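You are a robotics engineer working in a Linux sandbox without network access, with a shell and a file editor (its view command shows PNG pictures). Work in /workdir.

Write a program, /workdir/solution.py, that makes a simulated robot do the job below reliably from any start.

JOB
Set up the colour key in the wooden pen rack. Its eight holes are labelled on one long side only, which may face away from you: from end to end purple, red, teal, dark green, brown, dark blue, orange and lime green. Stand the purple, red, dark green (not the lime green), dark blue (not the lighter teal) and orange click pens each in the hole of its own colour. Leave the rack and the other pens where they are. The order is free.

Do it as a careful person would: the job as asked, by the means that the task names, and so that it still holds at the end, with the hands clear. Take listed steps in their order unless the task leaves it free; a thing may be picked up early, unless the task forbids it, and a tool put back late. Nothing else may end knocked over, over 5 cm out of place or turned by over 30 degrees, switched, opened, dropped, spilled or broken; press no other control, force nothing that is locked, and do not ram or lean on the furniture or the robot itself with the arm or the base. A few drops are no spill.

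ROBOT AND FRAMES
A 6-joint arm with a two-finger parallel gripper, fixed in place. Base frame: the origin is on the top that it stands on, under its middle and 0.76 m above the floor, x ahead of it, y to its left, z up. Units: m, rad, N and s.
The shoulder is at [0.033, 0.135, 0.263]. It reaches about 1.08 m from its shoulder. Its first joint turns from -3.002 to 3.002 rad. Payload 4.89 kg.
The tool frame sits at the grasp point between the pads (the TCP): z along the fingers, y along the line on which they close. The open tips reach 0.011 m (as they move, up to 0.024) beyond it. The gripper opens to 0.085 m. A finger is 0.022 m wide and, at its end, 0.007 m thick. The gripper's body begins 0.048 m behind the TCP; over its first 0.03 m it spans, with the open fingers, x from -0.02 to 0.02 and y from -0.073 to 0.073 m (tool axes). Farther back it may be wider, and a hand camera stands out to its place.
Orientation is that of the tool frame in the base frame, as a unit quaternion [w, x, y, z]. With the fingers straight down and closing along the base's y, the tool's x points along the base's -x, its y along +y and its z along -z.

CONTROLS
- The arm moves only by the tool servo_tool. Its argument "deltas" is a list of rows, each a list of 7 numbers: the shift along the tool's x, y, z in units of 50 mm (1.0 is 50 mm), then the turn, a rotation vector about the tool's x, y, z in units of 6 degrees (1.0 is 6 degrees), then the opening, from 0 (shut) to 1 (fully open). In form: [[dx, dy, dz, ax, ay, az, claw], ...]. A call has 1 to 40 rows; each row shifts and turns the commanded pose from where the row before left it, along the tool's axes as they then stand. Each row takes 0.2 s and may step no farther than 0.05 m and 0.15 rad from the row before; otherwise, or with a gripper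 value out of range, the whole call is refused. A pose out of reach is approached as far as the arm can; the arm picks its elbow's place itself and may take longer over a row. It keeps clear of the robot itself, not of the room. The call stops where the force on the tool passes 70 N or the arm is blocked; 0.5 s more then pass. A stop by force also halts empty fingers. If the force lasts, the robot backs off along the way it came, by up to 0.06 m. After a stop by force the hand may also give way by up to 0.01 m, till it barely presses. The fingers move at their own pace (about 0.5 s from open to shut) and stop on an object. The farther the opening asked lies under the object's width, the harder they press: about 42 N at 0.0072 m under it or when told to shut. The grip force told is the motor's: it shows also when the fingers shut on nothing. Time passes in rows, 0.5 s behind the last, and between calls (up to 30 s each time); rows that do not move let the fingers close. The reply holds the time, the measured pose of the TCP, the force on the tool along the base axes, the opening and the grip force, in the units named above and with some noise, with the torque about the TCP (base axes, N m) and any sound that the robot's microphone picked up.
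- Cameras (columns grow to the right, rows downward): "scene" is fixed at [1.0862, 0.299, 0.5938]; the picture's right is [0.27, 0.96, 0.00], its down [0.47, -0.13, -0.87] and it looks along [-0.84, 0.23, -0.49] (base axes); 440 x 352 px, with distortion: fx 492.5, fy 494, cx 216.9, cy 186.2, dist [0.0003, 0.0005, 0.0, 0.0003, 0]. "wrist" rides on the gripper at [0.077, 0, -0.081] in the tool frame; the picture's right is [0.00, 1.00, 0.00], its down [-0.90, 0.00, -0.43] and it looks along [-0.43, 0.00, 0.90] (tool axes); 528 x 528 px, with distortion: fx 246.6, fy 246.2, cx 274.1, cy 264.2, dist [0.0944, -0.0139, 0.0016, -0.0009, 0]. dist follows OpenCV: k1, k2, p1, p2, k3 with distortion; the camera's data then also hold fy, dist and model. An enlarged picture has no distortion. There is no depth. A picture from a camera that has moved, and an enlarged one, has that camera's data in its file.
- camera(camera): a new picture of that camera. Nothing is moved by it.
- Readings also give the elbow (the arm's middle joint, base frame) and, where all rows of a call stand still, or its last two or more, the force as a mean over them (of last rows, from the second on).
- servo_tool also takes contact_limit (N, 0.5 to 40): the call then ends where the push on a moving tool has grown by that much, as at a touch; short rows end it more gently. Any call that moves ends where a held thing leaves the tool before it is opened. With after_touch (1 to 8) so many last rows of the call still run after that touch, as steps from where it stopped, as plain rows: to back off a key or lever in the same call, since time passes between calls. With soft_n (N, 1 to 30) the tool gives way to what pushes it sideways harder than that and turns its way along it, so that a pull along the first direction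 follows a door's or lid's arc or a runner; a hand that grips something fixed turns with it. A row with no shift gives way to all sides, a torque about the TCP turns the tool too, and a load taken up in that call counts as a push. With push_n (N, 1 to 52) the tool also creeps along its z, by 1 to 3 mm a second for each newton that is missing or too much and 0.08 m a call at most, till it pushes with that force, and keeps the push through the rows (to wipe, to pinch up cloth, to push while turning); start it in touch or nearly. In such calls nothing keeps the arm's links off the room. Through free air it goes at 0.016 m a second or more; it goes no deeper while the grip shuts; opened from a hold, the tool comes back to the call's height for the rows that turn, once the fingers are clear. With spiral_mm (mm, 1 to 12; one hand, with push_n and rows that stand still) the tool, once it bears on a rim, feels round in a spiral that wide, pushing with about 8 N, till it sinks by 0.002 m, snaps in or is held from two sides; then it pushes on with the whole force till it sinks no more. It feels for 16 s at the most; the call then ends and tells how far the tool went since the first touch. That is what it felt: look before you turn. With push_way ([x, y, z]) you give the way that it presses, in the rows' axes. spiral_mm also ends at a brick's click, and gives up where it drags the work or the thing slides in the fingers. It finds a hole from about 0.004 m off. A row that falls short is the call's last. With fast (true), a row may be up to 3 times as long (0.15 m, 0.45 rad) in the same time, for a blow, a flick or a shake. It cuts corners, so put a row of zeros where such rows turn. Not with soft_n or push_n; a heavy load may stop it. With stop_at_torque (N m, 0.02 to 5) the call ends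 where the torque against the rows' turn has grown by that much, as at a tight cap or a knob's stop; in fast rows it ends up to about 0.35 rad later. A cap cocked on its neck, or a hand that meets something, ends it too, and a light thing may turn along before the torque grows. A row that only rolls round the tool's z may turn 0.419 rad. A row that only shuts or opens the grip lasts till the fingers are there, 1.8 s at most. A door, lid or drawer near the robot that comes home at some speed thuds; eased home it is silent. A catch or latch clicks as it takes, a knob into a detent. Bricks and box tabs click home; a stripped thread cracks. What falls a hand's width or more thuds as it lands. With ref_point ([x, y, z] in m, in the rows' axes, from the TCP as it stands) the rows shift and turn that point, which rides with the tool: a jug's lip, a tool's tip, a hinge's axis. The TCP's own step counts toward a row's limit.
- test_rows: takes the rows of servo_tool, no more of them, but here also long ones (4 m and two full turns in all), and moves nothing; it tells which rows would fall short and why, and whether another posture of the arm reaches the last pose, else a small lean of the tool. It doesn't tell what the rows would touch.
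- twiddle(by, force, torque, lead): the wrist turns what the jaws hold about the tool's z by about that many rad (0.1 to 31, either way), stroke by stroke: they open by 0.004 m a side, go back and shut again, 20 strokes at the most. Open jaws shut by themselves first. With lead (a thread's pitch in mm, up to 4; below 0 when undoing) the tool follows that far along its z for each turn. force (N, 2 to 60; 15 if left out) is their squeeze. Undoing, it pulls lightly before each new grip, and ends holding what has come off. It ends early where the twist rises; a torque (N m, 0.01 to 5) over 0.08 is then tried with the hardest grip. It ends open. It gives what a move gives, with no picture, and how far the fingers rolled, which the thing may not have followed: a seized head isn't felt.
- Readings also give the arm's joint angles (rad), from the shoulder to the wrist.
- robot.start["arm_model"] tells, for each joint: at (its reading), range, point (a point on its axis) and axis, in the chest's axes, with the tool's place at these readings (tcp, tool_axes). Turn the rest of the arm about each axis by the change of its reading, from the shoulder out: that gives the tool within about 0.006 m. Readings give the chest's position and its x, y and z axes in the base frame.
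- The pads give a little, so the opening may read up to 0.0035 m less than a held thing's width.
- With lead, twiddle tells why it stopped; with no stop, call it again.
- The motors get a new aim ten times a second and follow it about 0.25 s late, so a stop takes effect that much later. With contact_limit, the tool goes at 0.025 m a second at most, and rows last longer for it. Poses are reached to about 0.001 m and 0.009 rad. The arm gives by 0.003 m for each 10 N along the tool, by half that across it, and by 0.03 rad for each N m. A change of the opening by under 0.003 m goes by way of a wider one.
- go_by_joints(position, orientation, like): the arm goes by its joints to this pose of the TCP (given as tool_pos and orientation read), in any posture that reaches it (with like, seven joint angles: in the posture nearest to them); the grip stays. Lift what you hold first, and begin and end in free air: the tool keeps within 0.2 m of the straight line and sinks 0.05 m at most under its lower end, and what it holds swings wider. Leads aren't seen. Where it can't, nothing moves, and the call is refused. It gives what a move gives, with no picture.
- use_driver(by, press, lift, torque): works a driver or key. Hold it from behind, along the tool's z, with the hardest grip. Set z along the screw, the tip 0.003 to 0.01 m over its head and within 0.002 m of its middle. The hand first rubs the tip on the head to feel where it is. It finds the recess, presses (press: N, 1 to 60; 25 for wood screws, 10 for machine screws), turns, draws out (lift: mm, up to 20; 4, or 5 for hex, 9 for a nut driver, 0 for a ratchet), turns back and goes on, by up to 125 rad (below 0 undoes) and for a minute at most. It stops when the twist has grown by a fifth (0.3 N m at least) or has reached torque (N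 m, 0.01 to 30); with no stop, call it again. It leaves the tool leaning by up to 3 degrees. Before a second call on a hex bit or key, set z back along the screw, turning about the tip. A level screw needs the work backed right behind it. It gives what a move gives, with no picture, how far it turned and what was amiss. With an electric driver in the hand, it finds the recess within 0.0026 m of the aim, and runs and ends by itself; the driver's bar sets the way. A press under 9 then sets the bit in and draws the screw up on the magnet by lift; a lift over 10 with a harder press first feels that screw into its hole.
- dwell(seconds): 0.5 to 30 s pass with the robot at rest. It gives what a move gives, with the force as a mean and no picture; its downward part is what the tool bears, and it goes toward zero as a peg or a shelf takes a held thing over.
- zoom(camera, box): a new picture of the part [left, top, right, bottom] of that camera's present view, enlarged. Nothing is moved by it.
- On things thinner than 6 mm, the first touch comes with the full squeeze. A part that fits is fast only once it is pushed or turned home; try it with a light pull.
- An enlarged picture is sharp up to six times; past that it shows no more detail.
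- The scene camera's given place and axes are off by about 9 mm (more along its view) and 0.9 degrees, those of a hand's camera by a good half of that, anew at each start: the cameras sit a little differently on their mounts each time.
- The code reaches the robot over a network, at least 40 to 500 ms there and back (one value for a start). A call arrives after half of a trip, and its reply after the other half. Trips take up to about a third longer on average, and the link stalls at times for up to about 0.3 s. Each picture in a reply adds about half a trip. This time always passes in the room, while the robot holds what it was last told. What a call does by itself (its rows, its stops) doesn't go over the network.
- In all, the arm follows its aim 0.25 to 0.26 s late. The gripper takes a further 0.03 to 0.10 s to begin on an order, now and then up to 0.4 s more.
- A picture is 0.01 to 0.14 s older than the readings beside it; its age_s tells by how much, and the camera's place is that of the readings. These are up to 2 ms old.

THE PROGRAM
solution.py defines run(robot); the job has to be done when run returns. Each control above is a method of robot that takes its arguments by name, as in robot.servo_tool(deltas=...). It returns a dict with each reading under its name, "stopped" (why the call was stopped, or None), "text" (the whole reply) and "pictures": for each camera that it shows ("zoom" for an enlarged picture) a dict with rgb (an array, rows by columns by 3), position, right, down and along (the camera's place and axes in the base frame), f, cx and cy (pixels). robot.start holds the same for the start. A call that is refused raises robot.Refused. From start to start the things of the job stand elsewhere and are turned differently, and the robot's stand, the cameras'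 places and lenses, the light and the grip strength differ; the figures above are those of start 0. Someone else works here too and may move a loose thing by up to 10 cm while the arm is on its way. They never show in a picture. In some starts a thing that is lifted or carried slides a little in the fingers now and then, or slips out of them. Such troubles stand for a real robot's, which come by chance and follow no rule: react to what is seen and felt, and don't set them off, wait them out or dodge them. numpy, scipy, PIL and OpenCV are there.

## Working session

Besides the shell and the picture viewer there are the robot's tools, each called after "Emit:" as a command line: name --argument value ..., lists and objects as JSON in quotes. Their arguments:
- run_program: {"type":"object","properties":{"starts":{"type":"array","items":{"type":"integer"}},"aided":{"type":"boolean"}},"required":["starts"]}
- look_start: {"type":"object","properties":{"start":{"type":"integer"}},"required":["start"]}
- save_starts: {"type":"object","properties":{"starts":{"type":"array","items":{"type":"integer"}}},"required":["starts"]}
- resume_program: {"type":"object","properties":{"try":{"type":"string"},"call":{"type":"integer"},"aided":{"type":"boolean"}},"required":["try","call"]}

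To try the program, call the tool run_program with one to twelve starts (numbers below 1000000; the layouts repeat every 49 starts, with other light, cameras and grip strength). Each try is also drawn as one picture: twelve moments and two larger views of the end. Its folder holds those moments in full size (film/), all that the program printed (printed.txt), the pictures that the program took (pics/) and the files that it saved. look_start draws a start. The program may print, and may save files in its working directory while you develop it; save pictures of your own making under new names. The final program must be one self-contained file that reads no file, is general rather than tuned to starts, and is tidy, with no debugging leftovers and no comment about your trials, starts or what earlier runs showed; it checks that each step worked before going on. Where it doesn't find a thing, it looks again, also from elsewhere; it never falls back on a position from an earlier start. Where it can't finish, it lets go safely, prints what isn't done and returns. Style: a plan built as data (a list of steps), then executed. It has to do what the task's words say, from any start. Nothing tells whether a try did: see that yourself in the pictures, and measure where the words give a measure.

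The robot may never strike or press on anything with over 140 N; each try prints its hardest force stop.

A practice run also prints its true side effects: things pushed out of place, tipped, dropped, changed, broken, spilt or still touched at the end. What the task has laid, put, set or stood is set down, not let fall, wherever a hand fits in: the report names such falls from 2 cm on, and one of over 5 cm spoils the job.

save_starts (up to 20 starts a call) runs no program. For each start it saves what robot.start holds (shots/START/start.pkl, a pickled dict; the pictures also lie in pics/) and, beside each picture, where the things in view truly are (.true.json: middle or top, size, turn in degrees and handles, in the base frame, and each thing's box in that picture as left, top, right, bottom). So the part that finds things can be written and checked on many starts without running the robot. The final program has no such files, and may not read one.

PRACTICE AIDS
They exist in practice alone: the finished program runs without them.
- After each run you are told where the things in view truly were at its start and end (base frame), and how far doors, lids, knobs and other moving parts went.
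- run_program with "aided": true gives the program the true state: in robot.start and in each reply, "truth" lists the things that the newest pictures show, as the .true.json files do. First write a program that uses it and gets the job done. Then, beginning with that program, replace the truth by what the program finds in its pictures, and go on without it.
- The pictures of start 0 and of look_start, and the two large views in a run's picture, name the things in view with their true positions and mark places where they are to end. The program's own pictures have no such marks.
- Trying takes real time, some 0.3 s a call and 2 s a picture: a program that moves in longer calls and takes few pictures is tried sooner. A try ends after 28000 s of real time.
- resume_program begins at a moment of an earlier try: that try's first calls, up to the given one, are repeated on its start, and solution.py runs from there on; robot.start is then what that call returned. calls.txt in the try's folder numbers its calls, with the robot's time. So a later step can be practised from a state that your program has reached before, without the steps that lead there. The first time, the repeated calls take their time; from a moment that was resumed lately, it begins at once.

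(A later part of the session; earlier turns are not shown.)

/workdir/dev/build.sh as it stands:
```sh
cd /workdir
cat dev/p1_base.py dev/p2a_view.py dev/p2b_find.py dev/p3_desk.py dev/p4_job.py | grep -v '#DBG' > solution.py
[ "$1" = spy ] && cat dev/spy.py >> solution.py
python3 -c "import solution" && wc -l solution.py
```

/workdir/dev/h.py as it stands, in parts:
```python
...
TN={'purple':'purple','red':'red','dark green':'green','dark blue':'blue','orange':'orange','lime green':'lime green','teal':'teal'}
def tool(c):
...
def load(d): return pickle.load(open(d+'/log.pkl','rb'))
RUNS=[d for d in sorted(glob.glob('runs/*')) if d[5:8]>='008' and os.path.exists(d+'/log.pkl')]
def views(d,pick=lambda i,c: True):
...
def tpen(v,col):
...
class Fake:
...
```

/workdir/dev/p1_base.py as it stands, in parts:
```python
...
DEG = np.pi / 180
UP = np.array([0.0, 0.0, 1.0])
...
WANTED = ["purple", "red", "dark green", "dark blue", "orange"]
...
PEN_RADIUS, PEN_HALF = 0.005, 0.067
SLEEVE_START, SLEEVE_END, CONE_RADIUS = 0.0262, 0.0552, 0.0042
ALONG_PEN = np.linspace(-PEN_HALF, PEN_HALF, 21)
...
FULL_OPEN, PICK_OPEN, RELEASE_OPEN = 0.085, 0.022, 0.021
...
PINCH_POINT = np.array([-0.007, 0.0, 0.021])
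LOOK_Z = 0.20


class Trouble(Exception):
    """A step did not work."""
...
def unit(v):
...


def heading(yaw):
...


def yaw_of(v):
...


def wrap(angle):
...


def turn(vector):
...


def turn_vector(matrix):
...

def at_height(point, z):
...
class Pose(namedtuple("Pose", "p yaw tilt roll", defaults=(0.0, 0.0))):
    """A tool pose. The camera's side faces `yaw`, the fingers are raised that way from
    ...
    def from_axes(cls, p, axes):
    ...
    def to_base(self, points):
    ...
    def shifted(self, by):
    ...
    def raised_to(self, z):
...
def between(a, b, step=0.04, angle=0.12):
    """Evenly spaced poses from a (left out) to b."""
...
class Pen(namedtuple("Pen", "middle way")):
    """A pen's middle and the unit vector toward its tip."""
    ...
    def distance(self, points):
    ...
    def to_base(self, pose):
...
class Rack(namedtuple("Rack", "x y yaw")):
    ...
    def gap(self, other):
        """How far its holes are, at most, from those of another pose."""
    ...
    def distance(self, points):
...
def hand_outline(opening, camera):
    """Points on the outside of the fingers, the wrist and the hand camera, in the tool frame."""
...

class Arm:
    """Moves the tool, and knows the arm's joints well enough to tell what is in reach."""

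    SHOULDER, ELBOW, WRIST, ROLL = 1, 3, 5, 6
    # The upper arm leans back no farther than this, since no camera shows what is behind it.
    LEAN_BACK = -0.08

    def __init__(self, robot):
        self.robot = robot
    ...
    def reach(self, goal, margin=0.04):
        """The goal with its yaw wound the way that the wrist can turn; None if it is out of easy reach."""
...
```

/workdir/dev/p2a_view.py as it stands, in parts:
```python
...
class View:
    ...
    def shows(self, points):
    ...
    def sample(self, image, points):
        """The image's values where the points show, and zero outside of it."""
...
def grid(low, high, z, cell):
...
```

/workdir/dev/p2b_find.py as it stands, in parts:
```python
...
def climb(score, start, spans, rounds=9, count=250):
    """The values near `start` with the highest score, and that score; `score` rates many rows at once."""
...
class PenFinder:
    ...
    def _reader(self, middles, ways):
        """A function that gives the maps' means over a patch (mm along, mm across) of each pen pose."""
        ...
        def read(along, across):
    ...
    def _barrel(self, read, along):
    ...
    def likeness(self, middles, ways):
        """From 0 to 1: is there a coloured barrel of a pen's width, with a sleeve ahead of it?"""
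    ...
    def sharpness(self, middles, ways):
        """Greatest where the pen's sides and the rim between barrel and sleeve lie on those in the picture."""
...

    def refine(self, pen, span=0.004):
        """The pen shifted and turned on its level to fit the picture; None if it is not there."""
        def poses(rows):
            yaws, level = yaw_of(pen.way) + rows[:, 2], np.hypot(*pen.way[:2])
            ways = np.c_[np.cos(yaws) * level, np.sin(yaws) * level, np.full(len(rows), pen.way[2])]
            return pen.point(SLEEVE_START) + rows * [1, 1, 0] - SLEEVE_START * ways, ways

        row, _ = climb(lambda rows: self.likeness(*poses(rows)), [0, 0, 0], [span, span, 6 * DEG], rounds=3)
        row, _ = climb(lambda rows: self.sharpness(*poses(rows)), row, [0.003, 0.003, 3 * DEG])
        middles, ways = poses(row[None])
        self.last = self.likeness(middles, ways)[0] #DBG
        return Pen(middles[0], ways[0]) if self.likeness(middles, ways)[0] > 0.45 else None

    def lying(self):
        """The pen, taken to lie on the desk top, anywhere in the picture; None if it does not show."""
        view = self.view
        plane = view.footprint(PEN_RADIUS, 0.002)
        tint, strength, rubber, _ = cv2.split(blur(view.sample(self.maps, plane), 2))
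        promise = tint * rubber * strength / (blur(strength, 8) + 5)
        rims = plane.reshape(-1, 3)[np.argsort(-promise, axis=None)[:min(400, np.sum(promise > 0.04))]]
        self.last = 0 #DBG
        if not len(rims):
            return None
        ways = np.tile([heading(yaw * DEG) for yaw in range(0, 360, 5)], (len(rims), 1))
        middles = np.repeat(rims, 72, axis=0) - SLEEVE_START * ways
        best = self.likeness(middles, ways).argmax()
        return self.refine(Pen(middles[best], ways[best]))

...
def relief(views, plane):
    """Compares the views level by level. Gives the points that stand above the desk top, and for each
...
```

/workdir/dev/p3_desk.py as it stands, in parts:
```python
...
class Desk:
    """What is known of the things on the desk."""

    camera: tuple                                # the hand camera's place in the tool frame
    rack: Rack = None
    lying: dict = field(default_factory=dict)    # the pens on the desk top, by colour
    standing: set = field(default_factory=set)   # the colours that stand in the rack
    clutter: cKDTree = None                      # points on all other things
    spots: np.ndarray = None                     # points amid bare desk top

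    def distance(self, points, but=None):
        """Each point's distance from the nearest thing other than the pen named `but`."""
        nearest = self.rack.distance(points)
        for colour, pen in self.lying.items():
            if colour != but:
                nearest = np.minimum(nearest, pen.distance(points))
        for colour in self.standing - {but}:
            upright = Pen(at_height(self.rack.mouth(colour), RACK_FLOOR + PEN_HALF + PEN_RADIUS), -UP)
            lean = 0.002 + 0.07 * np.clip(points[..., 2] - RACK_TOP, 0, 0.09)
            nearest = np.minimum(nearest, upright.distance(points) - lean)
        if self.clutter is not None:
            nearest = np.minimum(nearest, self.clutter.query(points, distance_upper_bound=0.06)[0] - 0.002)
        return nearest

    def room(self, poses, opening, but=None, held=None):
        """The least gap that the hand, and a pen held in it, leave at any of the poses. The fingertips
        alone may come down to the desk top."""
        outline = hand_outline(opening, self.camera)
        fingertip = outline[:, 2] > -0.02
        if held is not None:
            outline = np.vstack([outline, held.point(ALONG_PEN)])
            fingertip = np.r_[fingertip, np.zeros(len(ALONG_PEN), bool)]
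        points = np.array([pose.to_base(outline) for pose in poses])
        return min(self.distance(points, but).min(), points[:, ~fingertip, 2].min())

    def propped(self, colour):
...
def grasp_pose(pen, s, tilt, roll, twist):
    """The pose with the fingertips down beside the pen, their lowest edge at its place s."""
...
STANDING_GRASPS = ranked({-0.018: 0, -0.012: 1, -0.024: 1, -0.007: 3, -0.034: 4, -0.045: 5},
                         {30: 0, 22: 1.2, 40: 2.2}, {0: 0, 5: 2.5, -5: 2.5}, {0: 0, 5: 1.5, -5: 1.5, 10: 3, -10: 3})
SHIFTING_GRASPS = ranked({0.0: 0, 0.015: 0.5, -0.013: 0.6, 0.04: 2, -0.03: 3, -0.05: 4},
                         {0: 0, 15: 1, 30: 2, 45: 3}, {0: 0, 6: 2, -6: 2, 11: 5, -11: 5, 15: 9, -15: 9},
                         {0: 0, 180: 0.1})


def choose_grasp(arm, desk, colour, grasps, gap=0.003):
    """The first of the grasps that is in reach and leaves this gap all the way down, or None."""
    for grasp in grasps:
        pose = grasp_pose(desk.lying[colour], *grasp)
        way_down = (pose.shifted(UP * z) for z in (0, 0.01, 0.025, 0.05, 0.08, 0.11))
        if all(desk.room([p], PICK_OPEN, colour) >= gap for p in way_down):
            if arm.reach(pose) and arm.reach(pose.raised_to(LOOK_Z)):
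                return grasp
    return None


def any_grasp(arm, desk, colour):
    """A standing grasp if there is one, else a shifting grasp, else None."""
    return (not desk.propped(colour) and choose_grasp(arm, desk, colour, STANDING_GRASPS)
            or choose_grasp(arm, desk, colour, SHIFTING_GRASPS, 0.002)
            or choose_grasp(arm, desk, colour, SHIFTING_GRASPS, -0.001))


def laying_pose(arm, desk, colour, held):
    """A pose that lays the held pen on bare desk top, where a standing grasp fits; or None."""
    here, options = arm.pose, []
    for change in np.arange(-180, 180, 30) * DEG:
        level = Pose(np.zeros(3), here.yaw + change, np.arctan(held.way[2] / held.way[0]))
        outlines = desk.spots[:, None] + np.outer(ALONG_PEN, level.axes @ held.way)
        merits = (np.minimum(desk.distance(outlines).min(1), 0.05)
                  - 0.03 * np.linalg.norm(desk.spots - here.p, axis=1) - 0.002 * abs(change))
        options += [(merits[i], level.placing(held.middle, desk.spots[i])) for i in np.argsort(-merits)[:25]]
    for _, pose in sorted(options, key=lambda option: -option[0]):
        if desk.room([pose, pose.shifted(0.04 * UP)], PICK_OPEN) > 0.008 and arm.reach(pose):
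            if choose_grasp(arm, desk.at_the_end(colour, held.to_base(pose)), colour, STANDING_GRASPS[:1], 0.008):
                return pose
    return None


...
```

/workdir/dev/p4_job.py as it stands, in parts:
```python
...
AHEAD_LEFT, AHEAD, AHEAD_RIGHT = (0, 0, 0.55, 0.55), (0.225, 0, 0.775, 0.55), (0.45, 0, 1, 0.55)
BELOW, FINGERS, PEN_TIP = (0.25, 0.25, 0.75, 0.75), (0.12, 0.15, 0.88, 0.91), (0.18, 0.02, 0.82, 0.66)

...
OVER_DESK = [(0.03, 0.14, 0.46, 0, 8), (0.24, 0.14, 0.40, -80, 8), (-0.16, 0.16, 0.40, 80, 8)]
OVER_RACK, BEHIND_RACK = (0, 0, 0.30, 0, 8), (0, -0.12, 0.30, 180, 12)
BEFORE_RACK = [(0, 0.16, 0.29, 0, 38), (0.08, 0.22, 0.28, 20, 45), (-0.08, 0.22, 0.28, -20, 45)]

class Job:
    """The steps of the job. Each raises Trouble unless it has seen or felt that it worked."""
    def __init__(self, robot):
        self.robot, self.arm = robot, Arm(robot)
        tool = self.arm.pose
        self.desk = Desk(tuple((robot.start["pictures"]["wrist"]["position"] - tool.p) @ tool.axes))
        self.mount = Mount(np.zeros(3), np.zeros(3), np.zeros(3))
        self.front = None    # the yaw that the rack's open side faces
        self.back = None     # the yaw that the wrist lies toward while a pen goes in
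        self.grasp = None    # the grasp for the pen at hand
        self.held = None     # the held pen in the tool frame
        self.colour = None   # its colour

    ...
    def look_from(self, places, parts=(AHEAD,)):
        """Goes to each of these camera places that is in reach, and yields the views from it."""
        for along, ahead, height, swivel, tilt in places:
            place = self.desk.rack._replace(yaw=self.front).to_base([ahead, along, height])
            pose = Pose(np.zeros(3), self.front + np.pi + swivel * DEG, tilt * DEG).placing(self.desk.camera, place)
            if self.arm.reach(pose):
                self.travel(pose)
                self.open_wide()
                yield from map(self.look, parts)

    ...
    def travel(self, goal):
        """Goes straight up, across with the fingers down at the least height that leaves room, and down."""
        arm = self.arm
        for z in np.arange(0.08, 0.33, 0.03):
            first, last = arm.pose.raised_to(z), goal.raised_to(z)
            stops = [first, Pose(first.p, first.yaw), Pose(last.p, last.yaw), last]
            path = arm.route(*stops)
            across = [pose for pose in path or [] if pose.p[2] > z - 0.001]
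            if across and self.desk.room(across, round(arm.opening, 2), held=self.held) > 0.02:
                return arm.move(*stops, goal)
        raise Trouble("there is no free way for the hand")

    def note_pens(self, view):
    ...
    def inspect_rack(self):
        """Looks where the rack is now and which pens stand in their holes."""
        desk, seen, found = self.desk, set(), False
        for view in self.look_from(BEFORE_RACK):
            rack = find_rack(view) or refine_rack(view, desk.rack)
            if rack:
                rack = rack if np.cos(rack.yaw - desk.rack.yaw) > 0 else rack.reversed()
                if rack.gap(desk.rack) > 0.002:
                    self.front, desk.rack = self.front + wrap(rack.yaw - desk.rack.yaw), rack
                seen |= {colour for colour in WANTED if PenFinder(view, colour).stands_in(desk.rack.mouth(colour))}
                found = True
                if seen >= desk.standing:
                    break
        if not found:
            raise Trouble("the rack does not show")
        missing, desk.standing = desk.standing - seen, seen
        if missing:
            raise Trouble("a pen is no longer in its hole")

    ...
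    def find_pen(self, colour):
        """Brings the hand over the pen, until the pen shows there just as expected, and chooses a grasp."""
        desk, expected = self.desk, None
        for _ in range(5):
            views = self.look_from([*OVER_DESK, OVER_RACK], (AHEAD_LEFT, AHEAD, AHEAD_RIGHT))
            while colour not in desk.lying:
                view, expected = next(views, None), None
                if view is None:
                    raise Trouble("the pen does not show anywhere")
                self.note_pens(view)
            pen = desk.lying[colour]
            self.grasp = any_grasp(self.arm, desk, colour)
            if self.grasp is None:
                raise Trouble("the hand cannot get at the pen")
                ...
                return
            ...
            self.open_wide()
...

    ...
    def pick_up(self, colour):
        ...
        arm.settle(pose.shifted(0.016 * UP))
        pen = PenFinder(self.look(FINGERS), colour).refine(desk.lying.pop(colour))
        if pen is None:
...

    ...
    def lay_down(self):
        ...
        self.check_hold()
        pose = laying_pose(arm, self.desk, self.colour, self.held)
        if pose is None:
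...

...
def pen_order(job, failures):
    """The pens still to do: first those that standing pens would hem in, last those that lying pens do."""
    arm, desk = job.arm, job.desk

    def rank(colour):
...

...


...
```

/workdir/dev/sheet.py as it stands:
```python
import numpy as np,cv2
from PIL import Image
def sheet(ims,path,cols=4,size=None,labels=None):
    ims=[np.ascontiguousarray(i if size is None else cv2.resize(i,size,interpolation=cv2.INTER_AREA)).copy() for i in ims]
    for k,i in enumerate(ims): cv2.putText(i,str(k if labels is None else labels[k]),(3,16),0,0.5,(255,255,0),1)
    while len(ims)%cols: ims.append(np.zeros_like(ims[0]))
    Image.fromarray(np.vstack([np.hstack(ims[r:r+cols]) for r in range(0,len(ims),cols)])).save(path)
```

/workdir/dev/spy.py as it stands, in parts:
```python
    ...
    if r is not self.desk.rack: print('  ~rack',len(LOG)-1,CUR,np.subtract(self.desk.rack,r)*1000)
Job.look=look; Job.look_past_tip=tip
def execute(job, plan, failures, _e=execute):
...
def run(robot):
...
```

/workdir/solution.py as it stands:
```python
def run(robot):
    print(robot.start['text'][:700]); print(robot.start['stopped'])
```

Emit:
resume_program --try "009_start10" --call 67

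```text
start 10: the program ran to its end; ended at 161 s after 0 calls; force stops 0; side effects: none; picture: runs/010_start10/film.png
truly, at the start (base frame, m): orange click pen middle [0.257, 0.709, 0.005], turned 69.0 degrees; orange rack hole top [0.162, 0.575, 0.01], turned 90.0 degrees; blue click pen middle [0.407, 0.424, 0.005], turned 177.0 degrees; blue rack hole top [0.162, 0.549, 0.01], turned 90.0 degrees; green click pen middle [0.372, 0.79, 0.005], turned -143.0 degrees; green rack hole top [0.162, 0.497, 0.01], turned 90.0 degrees; red click pen middle [0.393, 0.623, 0.005], turned -65.0 degrees; red rack hole top [0.163, 0.445, 0.01], turned 90.0 degrees; purple click pen middle [0.313, 0.371, 0.005], turned -22.0 degrees; purple rack hole top [0.163, 0.419, 0.01], turned 90.0 degrees; coaster middle [0.32, 0.29, 0.003], turned 90.0 degrees; notepad middle [0.305, 0.145, 0.003], turned 87.0 degrees; purple pen clip middle [0.272, 0.388, 0.012], turned to -0.0 degrees (shut 0.0, open 9.0); blue pen clip middle [0.452, 0.422, 0.012], turned to -0.0 degrees (shut 0.0, open 9.0); purple pen button middle [0.254, 0.395, 0.005], slid to -0.0 (shut 0.0, open 0.008); yellow pencil middle [0.311, 0.035, 0.003], turned -177.0 degrees
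truly, at the end (base frame, m): orange click pen middle [0.257, 0.709, 0.005], turned 69.0 degrees; orange rack hole top [0.162, 0.575, 0.01], turned 90.0 degrees; blue click pen middle [0.407, 0.424, 0.005], turned 177.0 degrees; blue rack hole top [0.162, 0.549, 0.01], turned 90.0 degrees; green rack hole top [0.162, 0.497, 0.01], turned 90.0 degrees; red click pen middle [0.393, 0.623, 0.005], turned -65.0 degrees; red rack hole top [0.162, 0.445, 0.01], turned 90.0 degrees; purple click pen middle [0.313, 0.371, 0.005], turned -22.0 degrees; purple rack hole top [0.163, 0.419, 0.01], turned 90.0 degrees; orange pen clip middle [0.241, 0.668, 0.012], turned to -0.0 degrees (shut 0.0, open 9.0); orange pen button middle [0.234, 0.65, 0.005], slid to -0.0 (shut 0.0, open 0.008); lime green pen button middle [0.16, 0.701, 0.005], slid to -0.0 (shut 0.0, open 0.008); lime green pen clip middle [0.16, 0.72, 0.012], turned to -0.0 degrees (shut 0.0, open 9.0); lime green click pen middle [0.16, 0.765, 0.005], turned 90.0 degrees; red pen button middle [0.366, 0.681, 0.005], slid to -0.0 (shut 0.0, open 0.008); red pen clip middle [0.374, 0.664, 0.012], turned to -0.0 degrees (shut 0.0, open 9.0)
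truly, parts that move: purple pen clip turns from 0 (shut) to 9 (open) degrees: -0 at the start, -0 to -0 on the way, -0 at the end; blue pen clip turns from 0 (shut) to 9 (open) degrees: -0 at the start, -0 to -0 on the way, -0 at the end; purple pen button slides from 0 (shut) to 8 (open) mm: -0 at the start, -0 to -0 on the way, -0 at the end; red pen clip turns from 0 (shut) to 9 (open) degrees: -0 at the start, -0 to -0 on the way, -0 at the end; orange pen clip turns from 0 (shut) to 9 (open) degrees: -0 at the start, -0 to -0 on the way, -0 at the end; green pen clip turns from 0 (shut) to 9 (open) degrees: -0 at the start, -0 to -0 on the way, -0 at the end; tabbed bible pages turns from 0 (shut) to 180 (open) degrees: -0 at the start, -0 to -0 on the way, -0 at the end; bible cover turns from 180 (shut) to 0 (open) degrees: 0 at the start, 0 to 0 on the way, 0 at the end
time: 161.1
tool_pos: [0.2522, 0.6952, 0.0417]
orientation: [-0.159, 0.769, 0.58, 0.216]
force: [0.7, 0.5, 1.3]
wrist_torque: [-0.15, 0.05, 0.01]
opening: 0.0223
finger_force: 0.0
joint angles: [1.079, 0.84, 0.0, 1.829, 3.201, 1.466, 2.957]
elbow: [0.203, 0.2824, 0.5454]
joints allow a turn about the tool's z of: [0.0, -5.934]
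the forearm leant on something, up to 81 N
chest position: [0.0001, -0.0001, 0.263]
chest axes: [[1.0, 0.0, 0.0001], [0.0, 1.0, 0.0002], [-0.0001, -0.0002, 1.0]]
hardest press of base, trunk or arm so far: 80 N
stops so far: 1
stopped in row 6: the arm was blocked (forearm on something outside); the commanded pose is now the measured one
stopped in row 6: the arm was blocked (forearm on something outside); the commanded pose is now the measured one
```

```bash
cd /workdir; ls runs/010_start10/film runs/010_start10; cat > dev/t7.py <<'EOF'
exec(open('dev/h.py').read())
np.set_printoptions(precision=3)
arm=Arm(Fake(10)); m=arm.model
for k in ('at','point','axis','tcp'): print(k,m[k])
joints=np.array([1.079, 0.84, 0.0, 1.829, 3.201, 1.466, 2.957])
axes, origin, pivots, spins = arm.chest_axes, arm.chest, [], []
for point, axis, angle in zip(m["point"], m["axis"], joints - m["at"]):
    pivots.append(origin + axes @ point); spins.append(axes @ axis); axes = axes @ turn(axis * angle); origin = pivots[-1] - axes @ point
print(np.c_[pivots,spins])
from PIL import Image
fs=sorted(glob.glob('runs/010_start10/film/*')); ims=[np.array(Image.open(f).convert('RGB')) for f in fs]; print([i.shape for i in ims])
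im=Image.open('runs/010_start10/film.png'); print(im.size); w,h=im.size; im.crop((0,h//2,w,h)).save('dev/a.png')
EOF
python3 dev/t7.py
```

```text
runs/010_start10:
calls.txt
film
film.png
printed.txt
solution.py

runs/010_start10/film:
00_0s.png
01_17s.png
02_23s.png
03_67s.png
04_78s.png
05_90s.png
06_96s.png
07_113s.png
08_127s.png
09_144s.png
10_153s.png
11_161s.png
at [ 0.329 -0.131  0.     2.266  2.135  1.571  0.329]
point [[ 0.06   0.     0.   ]
 [ 0.015  0.131  0.   ]
 [ 0.015  0.131  0.   ]
 [ 0.005 -0.011  0.421]
 [ 0.319  0.096  0.212]
 [ 0.278  0.216  0.212]
 [ 0.372  0.248  0.112]]
axis [[ 0.     0.     1.   ]
 [-0.323  0.946  0.   ]
 [ 0.     0.     0.   ]
 [-0.323  0.946  0.   ]
 [ 0.323 -0.946  0.   ]
 [-0.946 -0.323  0.   ]
 [-0.     0.    -1.   ]]
tcp [ 0.372  0.248 -0.03 ]
[[ 0.06  -0.     0.263  0.     0.     1.   ]
 [-0.062  0.065  0.263 -0.882  0.472  0.   ]
 [-0.062  0.065  0.263  0.     0.     0.   ]
 [ 0.203  0.282  0.547 -0.882  0.472 -0.   ]
 [ 0.287  0.44   0.198  0.882 -0.472  0.   ]
 [ 0.175  0.5    0.198 -0.407 -0.76  -0.507]
 [ 0.231  0.625  0.163  0.146  0.494 -0.857]]
[(400, 640, 3), (400, 640, 3), (400, 640, 3), (400, 640, 3), (400, 640, 3), (400, 640, 3), (400, 640, 3), (400, 640, 3), (400, 640, 3), (400, 640, 3), (400, 640, 3), (400, 640, 3)]
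(1280, 1000)
```

View /workdir/dev/a.png

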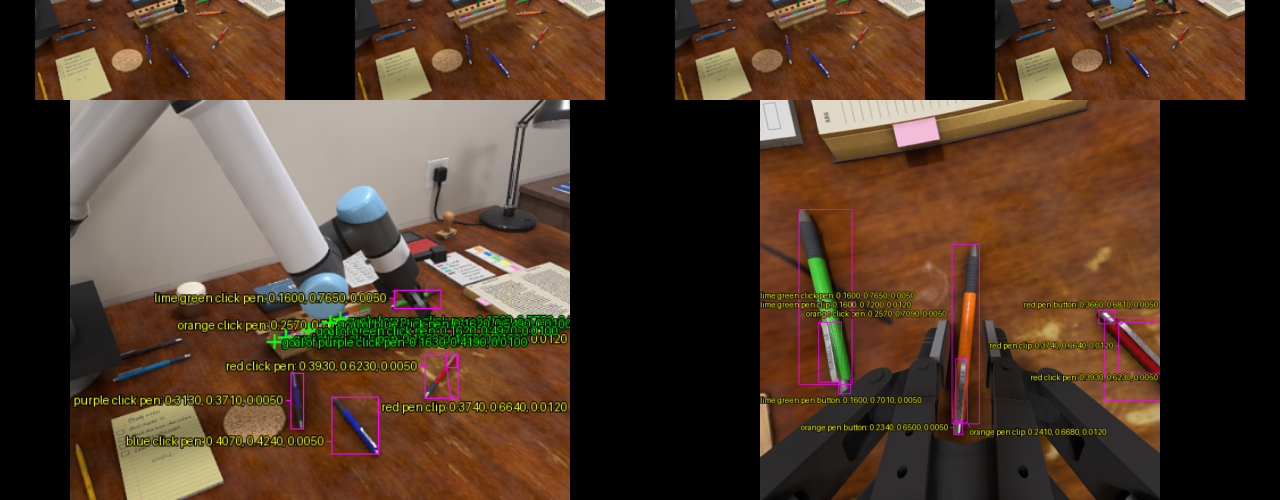

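```bash
cd /workdir; cat > dev/t7.py <<'EOF'
exec(open('dev/h.py').read())
np.set_printoptions(precision=3)
R=[]
for n in range(30):
    s=Fake(n).start; m=s['arm_model']; R.append([*(np.array(s['chest position'])+np.array(m['point'][0])@np.array(s['chest axes'])),*s['joint angles'],*s['tool_pos'],s['chest axes'][0][1],*np.shape(s['pictures']['wrist']['rgb'])[:2],s['pictures']['wrist']['f']])
print(np.min(R,0)); print(np.max(R,0))
ims=[]
for d in RUNS[:2]:
    V=list(views(d,lambda i,c:i<8)); plane=grid([-0.35,-0.1],[0.75,1.3],0.0,0.002)
    im=np.zeros(plane.shape[:2]+(3,),np.float32)
    for v in V[::-1]:
        m=v.shows(plane); im[m]=v.sample(v.rgb,plane)[m]
    im=im.astype(np.uint8); im[25::50,::5]=255; im[::5,::50]=255; ims.append(im)
sheet(ims,'dev/a.png',2)
print({t['name']:t.get('centre') for d in RUNS for c in load(d)[:8] for t in c['truth'] if 'pen' not in t['name'] and 'hole' not in t['name']})
EOF
python3 dev/t7.py
```

```text
[  0.059  -0.      0.263   0.127  -0.14    0.      1.506   1.833   1.571   0.127  -0.093   0.207   0.223   0.    528.    528.    246.6  ]
[  0.06    0.      0.263   1.611   0.365   0.      2.265   2.152   1.573   1.611   0.618   0.617   0.33    0.001 528.    528.    246.6  ]
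{'coaster': [0.32, 0.29, 0.003], 'ruler': [0.088, 0.55, 0.002], 'notepad': [0.305, 0.145, 0.003]}
```

View /workdir/dev/a.png

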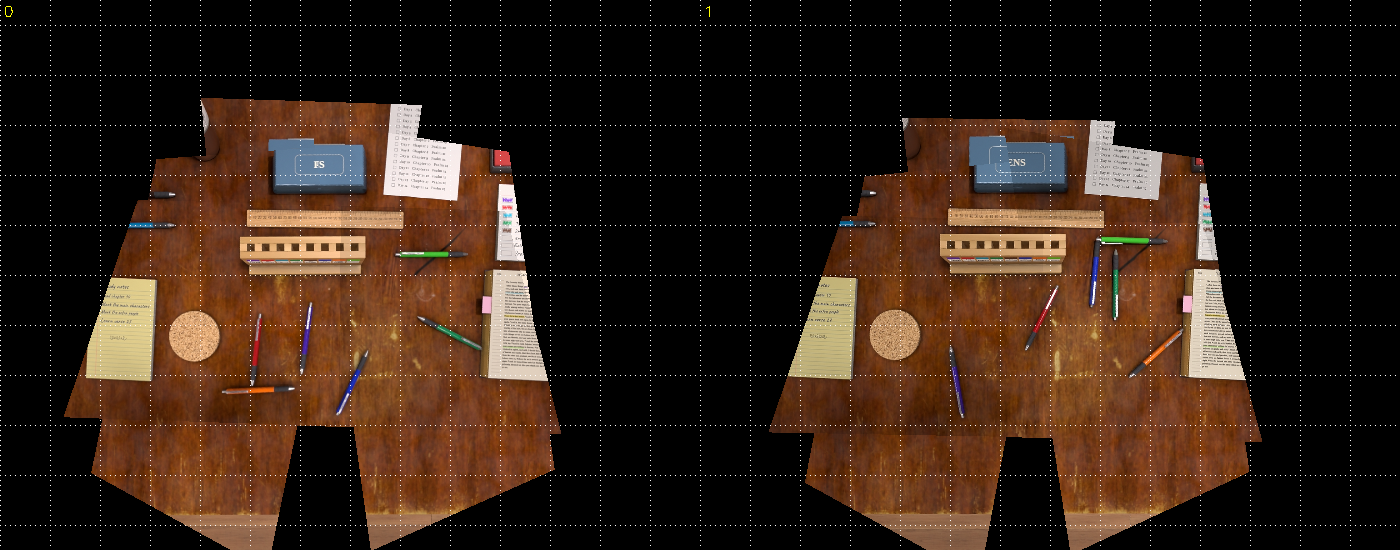

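```bash
cd /workdir; python3 - <<'EOF'
s=open('dev/p1_base.py').read()
a=s.index('class Arm:')
s=s[:a]+'''Posture = namedtuple("Posture", "bearing lean bend roll fold pivots")


class Linkage:
    """The arm's links, with the elbow up and the wrist down as at the start."""

    # The upper arm leans back no farther than this, since no camera shows what is behind it.
    LEAN_BACK = -0.08

    def __init__(self, start):
        model, chest_axes = start["arm_model"], np.array(start["chest axes"])
        *pivots, tcp = start["chest position"] + np.array([*model["point"], model["tcp"]]) @ chest_axes
        side, along = np.array(model["axis"])[[1, 6]] @ chest_axes
        self.base = pivots[0]
        self.upper_arm, self.forearm = np.linalg.norm(np.cross(np.diff(pivots[2:5], axis=0), side), axis=1)
        self.offset, self.inset = (pivots[5] - self.base) @ side, (pivots[5] - pivots[4]) @ side
        self.hand, self.knuckle = (tcp - pivots[5]) @ along, (tcp - pivots[5]) @ unit(np.cross(along, side))
        self.most_bend, self.most_roll = model["range"][3][1], model["range"][6][1]

    def posture(self, pose):
        """The joints at a tool pose; `fold` is zero where the wrist's first and last axes line up."""
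        x, y, z = pose.axes.T
        knuckle = pose.p - self.hand * z
        out = knuckle - self.base
        bearing = yaw_of(out) - np.arcsin(min(self.offset / np.hypot(*out[:2]), 1))
        ahead, side = heading(bearing), heading(bearing + np.pi / 2)
        across = np.cross(z, side)
        wrist = knuckle - self.knuckle * unit(across)
        r, h, a, b = (wrist - self.base) @ ahead, wrist[2] - self.base[2], self.upper_arm, self.forearm
        bend = np.arccos(np.clip((r * r + h * h - a * a - b * b) / (2 * a * b), -1, 1))
        lean = np.arctan2(r, h) - np.arctan2(b * np.sin(bend), a + b * np.cos(bend))
        elbow = self.base + a * (np.sin(lean) * ahead + np.cos(lean) * UP)
        return Posture(bearing, lean, bend, np.arctan2(across @ y, -across @ x), np.linalg.norm(across),
                       np.array([elbow, wrist - self.inset * side, wrist, knuckle]))

    def allows(self, posture, margin):
        """Whether all joints but the last keep this far from their limits."""
        return (0.25 + 3 * margin < posture.bend < self.most_bend - 0.1 - 2 * margin
                and posture.lean > self.LEAN_BACK + margin and posture.fold > 0.25 + margin)

    def spine(self, pose):
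        """The centres of balls of LINK_RADIUS that hold the lower forearm and the wrist."""
        pivots = self.posture(pose).pivots
        shares = [np.linspace(0.5, 1, 7), np.linspace(-0.25, 1, 6), np.linspace(-0.3, 1.3, 7)]
        return np.vstack([a + np.outer(share, b - a) for a, b, share in zip(pivots, pivots[1:], shares)])

    def wound(self, pose):
        """The pose with its yaw counted so that turning between two such yaws suits the last joint."""
        posture = self.posture(pose)
        about = posture.bearing + np.pi - posture.roll
        return pose._replace(yaw=about + wrap(pose.yaw - about))


class Arm:
    """Moves the tool and the fingers."""

    def __init__(self, robot):
        self.robot, self.linkage = robot, Linkage(robot.start)
        self._read(robot.start)
        self.asked_opening = min(self.opening, FULL_OPEN)
        self.camera = tuple((robot.start["pictures"]["wrist"]["position"] - self.pose.p) @ self.pose.axes)

    def _read(self, reply):
        w, x, y, z = reply["orientation"]
        axes = Rotation.from_quat([x, y, z, w]).as_matrix()
        self.pose = self.linkage.wound(Pose.from_axes(np.array(reply["tool_pos"]), axes))
        self.opening, self.stopped = reply["opening"], reply.get("stopped")

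    def reaches(self, pose):
        """Whether the pose is within easy reach."""
        posture = self.linkage.posture(pose)
        return self.linkage.allows(posture, 0.06) and abs(posture.roll) < self.linkage.most_roll - 0.06

    def route(self, *stops, step=0.04):
        """The path from here through the poses in straight lines; None if the arm cannot follow it."""
        path = [self.pose]
        for stop in stops:
            path += between(path[-1], self.linkage.wound(stop), step)
        allowed = [self.linkage.allows(self.linkage.posture(pose), 0.0) for pose in path]
        return path[1:] if allowed[-1] and allowed == sorted(allowed) else None

    def _send(self, path, rest=0, **options):
        """Runs the tool along a path, then rests for some rows. Tells whether it got through."""
        if path is None:
            raise Trouble("the way is out of the arm's reach")
        claw, limit = self.asked_opening / FULL_OPEN, self.linkage.most_roll - 0.02
        rolls = np.unwrap([self.linkage.posture(pose).roll for pose in [self.pose, *path]])[1:]
        place, axes, rows = self.pose.p, self.pose.axes, []
        for pose, excess in zip(path, rolls - np.clip(rolls, -limit, limit)):
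            aim = pose.axes @ turn([0, 0, -excess])
            rows.append([*((pose.p - place) @ axes / 0.05), *(turn_vector(axes.T @ aim) / (6 * DEG)), claw])
            place, axes = pose.p, aim
        rows = np.array(rows + [[0] * 6 + [claw]] * rest).tolist()
        for first in range(0, len(rows), 40):
            self._read(self.robot.servo_tool(deltas=rows[first:first + 40], **options))
            if self.stopped:
                return False
        return True

    def move(self, *stops, step=0.04):
        """Goes through the poses in straight lines and comes to rest."""
        if not self._send(self.route(*stops, step=step), rest=3):
            raise Trouble(self.stopped)

    def settle(self, goal, within=0.0008):
        """Goes to a pose close by, and corrects what the arm misses it by."""
        for _ in range(4):
            self.move(goal, step=0.015)
            if np.linalg.norm(self.pose.p - goal.p) < within:
                break

    def feel(self, goal, force=3.0):
        """Creeps toward a pose, and tells whether the tool touched something on the way."""
        touched = not self._send(self.route(goal, step=0.003), contact_limit=force)
        if touched and "blocked" in self.stopped:
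            raise Trouble(self.stopped)
        return touched

    def grip(self, opening):
        self.asked_opening = opening
        self._send([], rest=3)
'''
s=s.replace("LOOK_Z = 0.20\n","LINK_RADIUS = 0.052\nLOOK_Z = 0.20\n")
open('dev/p1_base.py','w').write(s)

s=open('dev/p3_desk.py').read()
s=s.replace('''    camera: tuple                                # the hand camera's place in the tool frame
''','''    arm: Arm
''')
s=s.replace('hand_outline(opening, self.camera)','hand_outline(opening, self.arm.camera)')
s=s.replace('''"""The least gap that the hand, and a pen held in it, leave at any of the poses. The fingertips
        alone may come down to the desk top."""''','''"""The least gap that the arm, the hand and a pen held in it leave at any of the poses. The
        fingertips alone may come down to the desk top."""''')
s=s.replace('''        return min(self.distance(points, but).min(), points[:, ~fingertip, 2].min())
''','''        spine = np.array([self.arm.linkage.spine(pose) for pose in poses])
        return min(self.distance(points, but).min(), points[:, ~fingertip, 2].min(),
                   min(self.distance(spine, but).min(), spine[..., 2].min()) - LINK_RADIUS)
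''')
s=s.replace('distance_upper_bound=0.06','distance_upper_bound=0.08')
s=s.replace('(arm, desk, colour','(desk, colour').replace('choose_grasp(arm, desk.','choose_grasp(desk.').replace('arm.reach(','desk.arm.reaches(').replace('here, options = arm.pose','here, options = desk.arm.pose')
s=s.replace("{0: 0, 180: 0.1})","{0: 0, 10: 1.5, -10: 1.5, 180: 3})")
open('dev/p3_desk.py','w').write(s)

s=open('dev/p4_job.py').read()
s=s.replace('''        tool = self.arm.pose
        self.desk = Desk(tuple((robot.start["pictures"]["wrist"]["position"] - tool.p) @ tool.axes))
''','''        self.desk = Desk(self.arm)
''')
s=s.replace('self.desk.camera','self.arm.camera').replace('arm.reach(','arm.reaches(')
s=s.replace('any_grasp(self.arm, desk','any_grasp(desk').replace('any_grasp(arm, desk','any_grasp(desk').replace('laying_pose(arm, self.desk','laying_pose(self.desk').replace('choose_grasp(arm, desk','choose_grasp(desk')
s=s.replace('    arm, desk = job.arm, job.desk\n','    desk = job.desk\n')
s=s.replace('''        arm = self.arm
        for z in np.arange(0.08, 0.33, 0.03):
            first, last = arm.pose.raised_to(z), goal.raised_to(z)
            stops = [first, Pose(first.p, first.yaw), Pose(last.p, last.yaw), last]
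''','''        arm = self.arm
        for z in np.arange(0.08, 0.36, 0.03):
            first, last = arm.pose.raised_to(z), goal.raised_to(z)
            stops = [first, arm.linkage.eased(first), arm.linkage.eased(last), last]
''')
s=s.replace('''BEFORE_RACK = [(0, 0.16, 0.29, 0, 38), (0.08, 0.22, 0.28, 20, 45), (-0.08, 0.22, 0.28, -20, 45)]''',
'''BEFORE_RACK = [(0, 0.16, 0.29, 0, 38), (0, 0.24, 0.19, 180, -55), (0.07, 0.22, 0.19, 200, -55), (-0.07, 0.22, 0.19, 160, -55)]''')
s=s.replace("if seen >= desk.standing:","if seen | desk.lying.keys() >= set(WANTED):")
s=s.replace("rack.gap(desk.rack) > 0.002","rack.gap(desk.rack) > 0.003")
open('dev/p4_job.py','w').write(s)

s=open('dev/p1_base.py').read()
s=s.replace('''        return pose._replace(yaw=about + wrap(pose.yaw - about))
''','''        return pose._replace(yaw=about + wrap(pose.yaw - about))

    def eased(self, pose):
        """A pose near by, with the fingers straight down, that is well within the joints' limits."""
        out = at_height(pose.p - self.base, 0)
        span = np.array([0.45, 0.95]) * (self.upper_arm + self.forearm)
        place = pose.p - out + unit(out) * np.clip(np.linalg.norm(out), *span)
        unrolled = self.posture(Pose(place, 0.0)).bearing + np.pi
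        return Pose(place, np.clip(self.wound(pose).yaw, unrolled - self.most_roll + 0.1, unrolled + self.most_roll - 0.1))
''')
open('dev/p1_base.py','w').write(s)
EOF
cat > dev/t7.py <<'EOF'
exec(open('dev/h.py').read())
np.set_printoptions(precision=3)
arm=Arm(Fake(10)); print({k:np.round(v,4) for k,v in vars(arm.linkage).items()})
E=[];R=[]
for d in RUNS:
    for c in load(d):
        p=arm.linkage.posture(tool(c)); j=np.array(c['state']['joint angles']); E.append(np.array(p[:5])-[j[0],j[1],j[3],j[6],np.sin(j[5])]); R.append(j)
        if abs(j[6])>2.9: print(d,c['tag'],j[6],[l for l in c['state']['text'].split('\n') if 'allow' in l])
print(np.abs(E).max(0),np.min(R,0),np.max(R,0))
EOF
python3 dev/t7.py
```

```text
{'base': array([ 0.06 , -0.   ,  0.263]), 'upper_arm': np.float64(0.425), 'forearm': np.float64(0.392), 'offset': np.float64(0.134), 'inset': np.float64(0.127), 'hand': np.float64(0.242), 'knuckle': np.float64(0.1), 'most_bend': np.float64(2.8623), 'most_roll': np.float64(3.0543)}
runs/009_start1 find_pen dark blue -2.95 ["joints allow a turn about the tool's z of: [5.934, 0.0]"]
runs/009_start1 pick_up dark blue -2.969 ["joints allow a turn about the tool's z of: [5.934, 0.0]"]
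runs/009_start10 find_pen orange 2.965 ["joints allow a turn about the tool's z of: [0.0, -5.934]"]
runs/009_start10 pick_up orange 2.964 ["joints allow a turn about the tool's z of: [0.0, -5.934]"]
runs/009_start10 find_pen orange 2.957 ["joints allow a turn about the tool's z of: [0.0, -5.934]"]
runs/009_start10 pick_up orange 2.965 ["joints allow a turn about the tool's z of: [0.0, -5.934]"]
runs/009_start9 find_pen dark green 2.927 ["joints allow a turn about the tool's z of: [0.0, -5.934]"]
runs/009_start9 pick_up dark green 2.927 ["joints allow a turn about the tool's z of: [0.0, -5.934]"]
[0.003 0.007 0.016 0.005 0.002] [ 0.115  0.031  0.     0.051  0.726  0.553 -2.969] [1.255 1.332 0.    2.402 3.54  2.08  2.965]
```

```bash
cd /workdir; python3 - <<'EOF'
s=open('dev/p1_base.py').read()
s=s.replace('''        self.most_bend, self.most_roll = model["range"][3][1], model["range"][6][1]''','''        self.most_bend, self.most_roll = np.array(model["range"])[[3, 6], 1] - 5 * DEG''')
s=s.replace("self.most_bend - 0.1 - 2 * margin","self.most_bend - 0.02 - 2 * margin")
s=s.replace("self.linkage.most_roll - 0.06","self.linkage.most_roll - 0.025").replace("self.linkage.most_roll - 0.02\n","self.linkage.most_roll - 0.005\n")
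open('dev/p1_base.py','w').write(s)
s=open('dev/p2b_find.py').read()
a=s.index('    def refine('); b=s.index('    def lying(')
s=s[:a]+'''    def refine(self, pen, barrel_only=False):
        """The lying pen, shifted and turned a little to fit the picture; None if it is not there."""
        def poses(rows):
            yaws = yaw_of(pen.way) + rows[:, 2]
            ways = np.c_[np.cos(yaws), np.sin(yaws), np.zeros(len(rows))]
            return pen.point(SLEEVE_START) + rows * [1, 1, 0] - SLEEVE_START * ways, ways

        def rating(rows):
            return self._barrel(self._reader(*poses(rows)), self.BARREL) if barrel_only else self.likeness(*poses(rows))

        row, _ = climb(rating, [0, 0, 0], [0.004, 0.004, 6 * DEG], rounds=3)
        row, _ = climb(lambda rows: self.sharpness(*poses(rows)), row, [0.004, 0.004, 3 * DEG])
        (middle,), (way,) = poses(row[None])
        self.last = rating(row[None])[0] #DBG
        return Pen(middle, way) if rating(row[None])[0] > 0.45 else None

'''+s[b:]
open('dev/p2b_find.py','w').write(s)
s=open('dev/p4_job.py').read()
s=s.replace("(0.12, 0.15, 0.88, 0.91)","(0.08, 0.05, 0.92, 0.89)")
s=s.replace(".refine(desk.lying.pop(colour))",".refine(desk.lying.pop(colour), self.grasp not in STANDING_GRASPS)")
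open('dev/p4_job.py','w').write(s)
s=open('dev/p3_desk.py').read()
a=s.index('def choose_grasp('); b=s.index('def any_grasp(')
s=s[:a]+'''def choose_grasp(desk, colour, grasps, gap=0.003):
    """The first of the grasps that is in reach, leaves this gap all the way down and does not swing the
    pen against anything as the fingers shut; or None."""
    pen = desk.lying[colour]

    def swings_clear(s, twist):
        way = turn(wrap(2 * twist * DEG) / 2 * UP) @ pen.way
        gaps = [desk.distance(pen.point(s) + np.outer(ALONG_PEN - s, w), colour).min() for w in (pen.way, way)]
        return gaps[1] > min(gaps[0], PEN_RADIUS) - 0.001

    for s, tilt, roll, twist in grasps:
        pose = grasp_pose(pen, s, tilt, roll, twist)
        way_down = (pose.shifted(UP * z) for z in (0, 0.01, 0.025, 0.05, 0.08, 0.11))
        if (desk.arm.reaches(pose) and desk.arm.reaches(pose.raised_to(LOOK_Z)) and swings_clear(s, twist)
                and all(desk.room([p], PICK_OPEN, colour) >= gap for p in way_down)):
            return s, tilt, roll, twist
    return None


'''+s[b:]
s=s.replace("10: 3, -10: 3})","10: 3, -10: 3, 14: 6, -14: 6})")
open('dev/p3_desk.py','w').write(s)
s=open('dev/spy.py').read()
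s=s.replace("Job.look=look;","""_rd=Arm._read; SEEN=set()
def rd(self,reply):
    self.state=reply; _rd(self,reply)
    for l in reply['text'].split('\\n'):
        if 'leant' in l or 'sound' in l or 'heard' in l: print('  ~~',CUR,round(reply['time']),l)
    if self.stopped and 'contact' not in self.stopped and 'touch' not in self.stopped and self.stopped[17:40] not in SEEN: print('  ~~stop',CUR,self.stopped); SEEN.add(self.stopped[17:40])
Arm._read=rd
Job.look=look;""")
open('dev/spy.py','w').write(s)
EOF
cat > dev/sim.py <<'EOF'
exec(open('dev/h.py').read())
import json
if not os.path.exists('dev/relief.pkl'):
    d='runs/009_start9'; V=list(views(d,lambda i,c:i<8)); c=load(d)[8]; rack=Rack(*c['rack'])
    desk=Desk(None,rack,{k:Pen(*v) for k,v in c['lying'].items()})
    for col in WANTED: desk.lying[col]=tpen(V[0],col)
    plane = grid(rack.to_base([0, 0, 0]) - 0.45, rack.to_base([0, 0, 0]) + 0.45, 0.0, 0.0015)
    raised, bare = relief(V, plane); raised=raised[desk.distance(raised * [1, 1, 0]) > 0.015]
    amid = ndimage.distance_transform_edt(ndimage.binary_closing(bare, iterations=15), 0.0015) > 0.05
    pickle.dump((raised,plane[::12, ::12][amid[::12, ::12]] + PEN_RADIUS * UP),open('dev/relief.pkl','wb'))
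RAISED,SPOTS=pickle.load(open('dev/relief.pkl','rb'))
class Robot(Fake):
    class Refused(Exception): pass
    def __init__(s,n):
        Fake.__init__(s,n%30); s.p=np.array(s.start['tool_pos']); w,x,y,z=s.start['orientation']; s.R=Rotation.from_quat([x,y,z,w]).as_matrix(); s.rows=0
    def servo_tool(s,deltas,contact_limit=None):
        stop=None
        for r in np.array(deltas):
            assert np.linalg.norm(r[:3])<=1 and np.linalg.norm(r[3:6])*6*DEG<=0.15,r
            s.p=s.p+s.R@r[:3]*0.05; s.R=s.R@turn(r[3:6]*6*DEG); s.rows+=1
            if contact_limit and JOB.held is not None and s.R[2,2]>-0.7 and (s.p+s.R@JOB.held.point(PEN_HALF))[2]<0.011: stop='touch'; break
        x,y,z,w=Rotation.from_matrix(s.R).as_quat()
        return dict(tool_pos=s.p,orientation=[w,x,y,z],opening=max(r[6]*0.085,0.01),stopped=stop)
class PenFinder:
    def __init__(s,v,c): s.c=c
    def lying(s): return TRUE.get(s.c)
    def refine(s,p,b=False): USED.append((s.c[-5:],JOB.grasp)); return TRUE.pop(s.c)
    def in_hand(s,h): return h
    def stands_in(s,m): return s.c not in TRUE
RACK=Rack(0.162,0.51,np.pi/2)
find_rack=lambda v:RACK; refine_rack=count_off=lambda v,r:r
Job.look=lambda s,p:1
def survey(self):
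    global JOB; JOB=self
    n=len([*self.look_from(OVER_DESK), *self.look_from([BEFORE_RACK[0], OVER_RACK])]); assert n==5
    self.note_pens(1); self.desk.clutter=cKDTree(RAISED[self.desk.distance(RAISED*[1,1,0])>0.015]); self.desk.spots=SPOTS
Job.survey=survey
_lay=Job.lay_down
def lay_down(self): _lay(self); TRUE[self.colour]=self.desk.lying[self.colour]
Job.lay_down=lay_down
def layout(n):
    T={'lime green':Pen(np.array([.16,.765,.005]),heading(np.pi/2))}
    if n<30:
        for f in glob.glob('shots/%d/pics/*.true.json'%n):
            J=json.load(open(f)); J=J if isinstance(J,list) else J.get('things',J.get('truth'))
            for t in J:
                for c in WANTED+['lime green']:
                    if t['name']==TN[c]+' click pen': T[c]=Pen(np.array(t['centre']),heading(t['yaw']*DEG))
    g=np.random.default_rng(n); D=Desk(None,RACK,T,clutter=cKDTree(RAISED*[1,1,0]+0.005*UP))
    for c in WANTED:
        while c not in T:
            p=Pen(np.array([g.uniform(.13,.46),g.uniform(.32,.83),.005]),heading(g.uniform(0,7)))
            if D.distance(p.point(ALONG_PEN)).min()>0.008 and RACK.distance(p.point(ALONG_PEN)).min()>0.012: T[c]=p
    return T
def one(n):
    global TRUE,USED
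    import io,contextlib
    TRUE=layout(n); T0=dict(TRUE); USED=[]; r=Robot(n); t=time.time(); o=io.StringIO()
    with contextlib.redirect_stdout(o): run(r)
    lines=o.getvalue().strip().split('\n')
    print(n,'%.0fs'%(time.time()-t),r.rows,[u for u in USED if u[1] not in STANDING_GRASPS],list(dict.fromkeys(lines[:-1])),[(c,T0[c].middle[:2]*1000,round(yaw_of(T0[c].way)/DEG)) for c in WANTED if c in TRUE],flush=True)
if __name__=='__main__':
    from multiprocessing import Pool
    with Pool(2) as P: P.map(one,eval(sys.argv[1]),1)
EOF
time OMP_NUM_THREADS=1 python3 dev/sim.py "range(30)"
```

```text
0 2s 1023 [('green', (0.0, 0, 0, 0))] [] []
1 2s 872 [] [] []
3 1s 967 [] [] []
2 1s 897 [] [] []
4 3s 894 [] ['find_pen(purple): there is no free way for the hand'] [('purple', array([153., 364.]), -178)]
5 3s 1030 [('green', (0.0, 0, 0, 0))] [] []
7 1s 916 [] [] []
8 1s 960 [('green', (0.0, 0, 0, 0))] [] []
9 1s 896 [] [] []
6 5s 1029 [('red', (0.0, 0, 6, 0))] [] []
10 2s 1027 [('green', (0.0, 0, 0, 0))] [] []
11 2s 1022 [('green', (0.0, 0, 0, 0))] [] []
12 2s 990 [] [] []
13 1s 924 [] [] []
14 2s 1040 [('green', (0.0, 0, 0, 0)), ('range', (-0.013, 0, 0, 0))] ['find_pen(orange): there is no free way for the hand'] []
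15 2s 966 [] [] []
16 2s 1020 [] [] []
17 1s 915 [] [] []
19 1s 937 [] [] []
18 3s 1021 [] [] []
20 2s 998 [('range', (0.0, 0, 0, 0))] [] []
21 1s 913 [] [] []
23 1s 978 [] [] []
22 2s 1013 [] [] []
24 1s 959 [] [] []
25 1s 906 [] [] []
26 1s 936 [] [] []
27 2s 937 [('green', (0.0, 0, 0, 0))] [] []
28 1s 870 [] [] []
29 2s 935 [('green', (0.015, 0, 0, 0))] [] []
real	0m41.142s
user	1m4.387s
sys	0m1.150s
```

```bash
cd /workdir; cat > dev/t7.py <<'EOF'
__name__='x'
exec(open('dev/sim.py').read())
_t=Job.travel; N=[0]
def travel(self,goal):
    try: return _t(self,goal)
    except Trouble:
        if N[0]==0:
            L=self.arm.linkage
            for p in (self.arm.pose,L.eased(self.arm.pose),L.eased(goal),goal): print(p.p,np.array(p[1:])/DEG,np.array(L.posture(p)[:5]),L.allows(L.posture(p),0),round(self.desk.room([p],0.085),3))
        N[0]+=1; raise
Job.travel=travel
for n in eval(sys.argv[1]): N[0]=0; one(n)
EOF
python3 dev/t7.py "(4,14)"
```

```text
4 3s 894 [] ['[0.24 0.45 0.13] [360. -60.  -0.] [ 0.62  0.6   1.75 -2.8   0.86] True 0.04', '[0.24 0.45 0.13] [360.   0.   0.] [ 0.9   0.25  2.18 -2.24  1.  ] True 0.05', '[0.18 0.37 0.2 ] [182.   0.   0.] [ 0.89 -0.11  2.35  0.85  1.  ] False 0.029', '[0.18 0.37 0.2 ] [-178.   40.    0.] [0.63 0.13 2.11 0.48 0.93] True 0.029', 'find_pen(purple): there is no free way for the hand'] [('purple', array([153., 364.]), -178)]
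14 2s 1040 [('green', (0.0, 0, 0, 0)), ('range', (-0.013, 0, 0, 0))] ['[0.22 0.37 0.13] [320. -60.  -0.] [ 0.28  0.29  2.37 -2.5   0.69] True 0.055', '[0.22 0.37 0.13] [320.   0.   0.] [ 0.82  0.1   2.39 -1.63  1.  ] True 0.054', '[0.19 0.7  0.2 ] [174.   0.   0.] [1.2  0.61 1.41 1.3  1.  ] True 0.09', 'find_pen(orange): there is no free way for the hand'] []
```

```bash
cd /workdir; sed -i 's/np.array(\[0.45, 0.95\])/np.array([0.58, 0.95])/' dev/p1_base.py; time OMP_NUM_THREADS=1 python3 dev/sim.py "range(230)" > dev/sim.txt; grep -v '\[\] \[\]$' dev/sim.txt | cut -c1-330; grep -c '^[0-9]* [0-9]*s [0-9]* \[(' dev/sim.txt
```

```text
65
real	3m19.944s
user	6m19.488s
sys	0m4.357s
```

```bash
cd /workdir; bash dev/build.sh spy
```

```text
1183 solution.py
```

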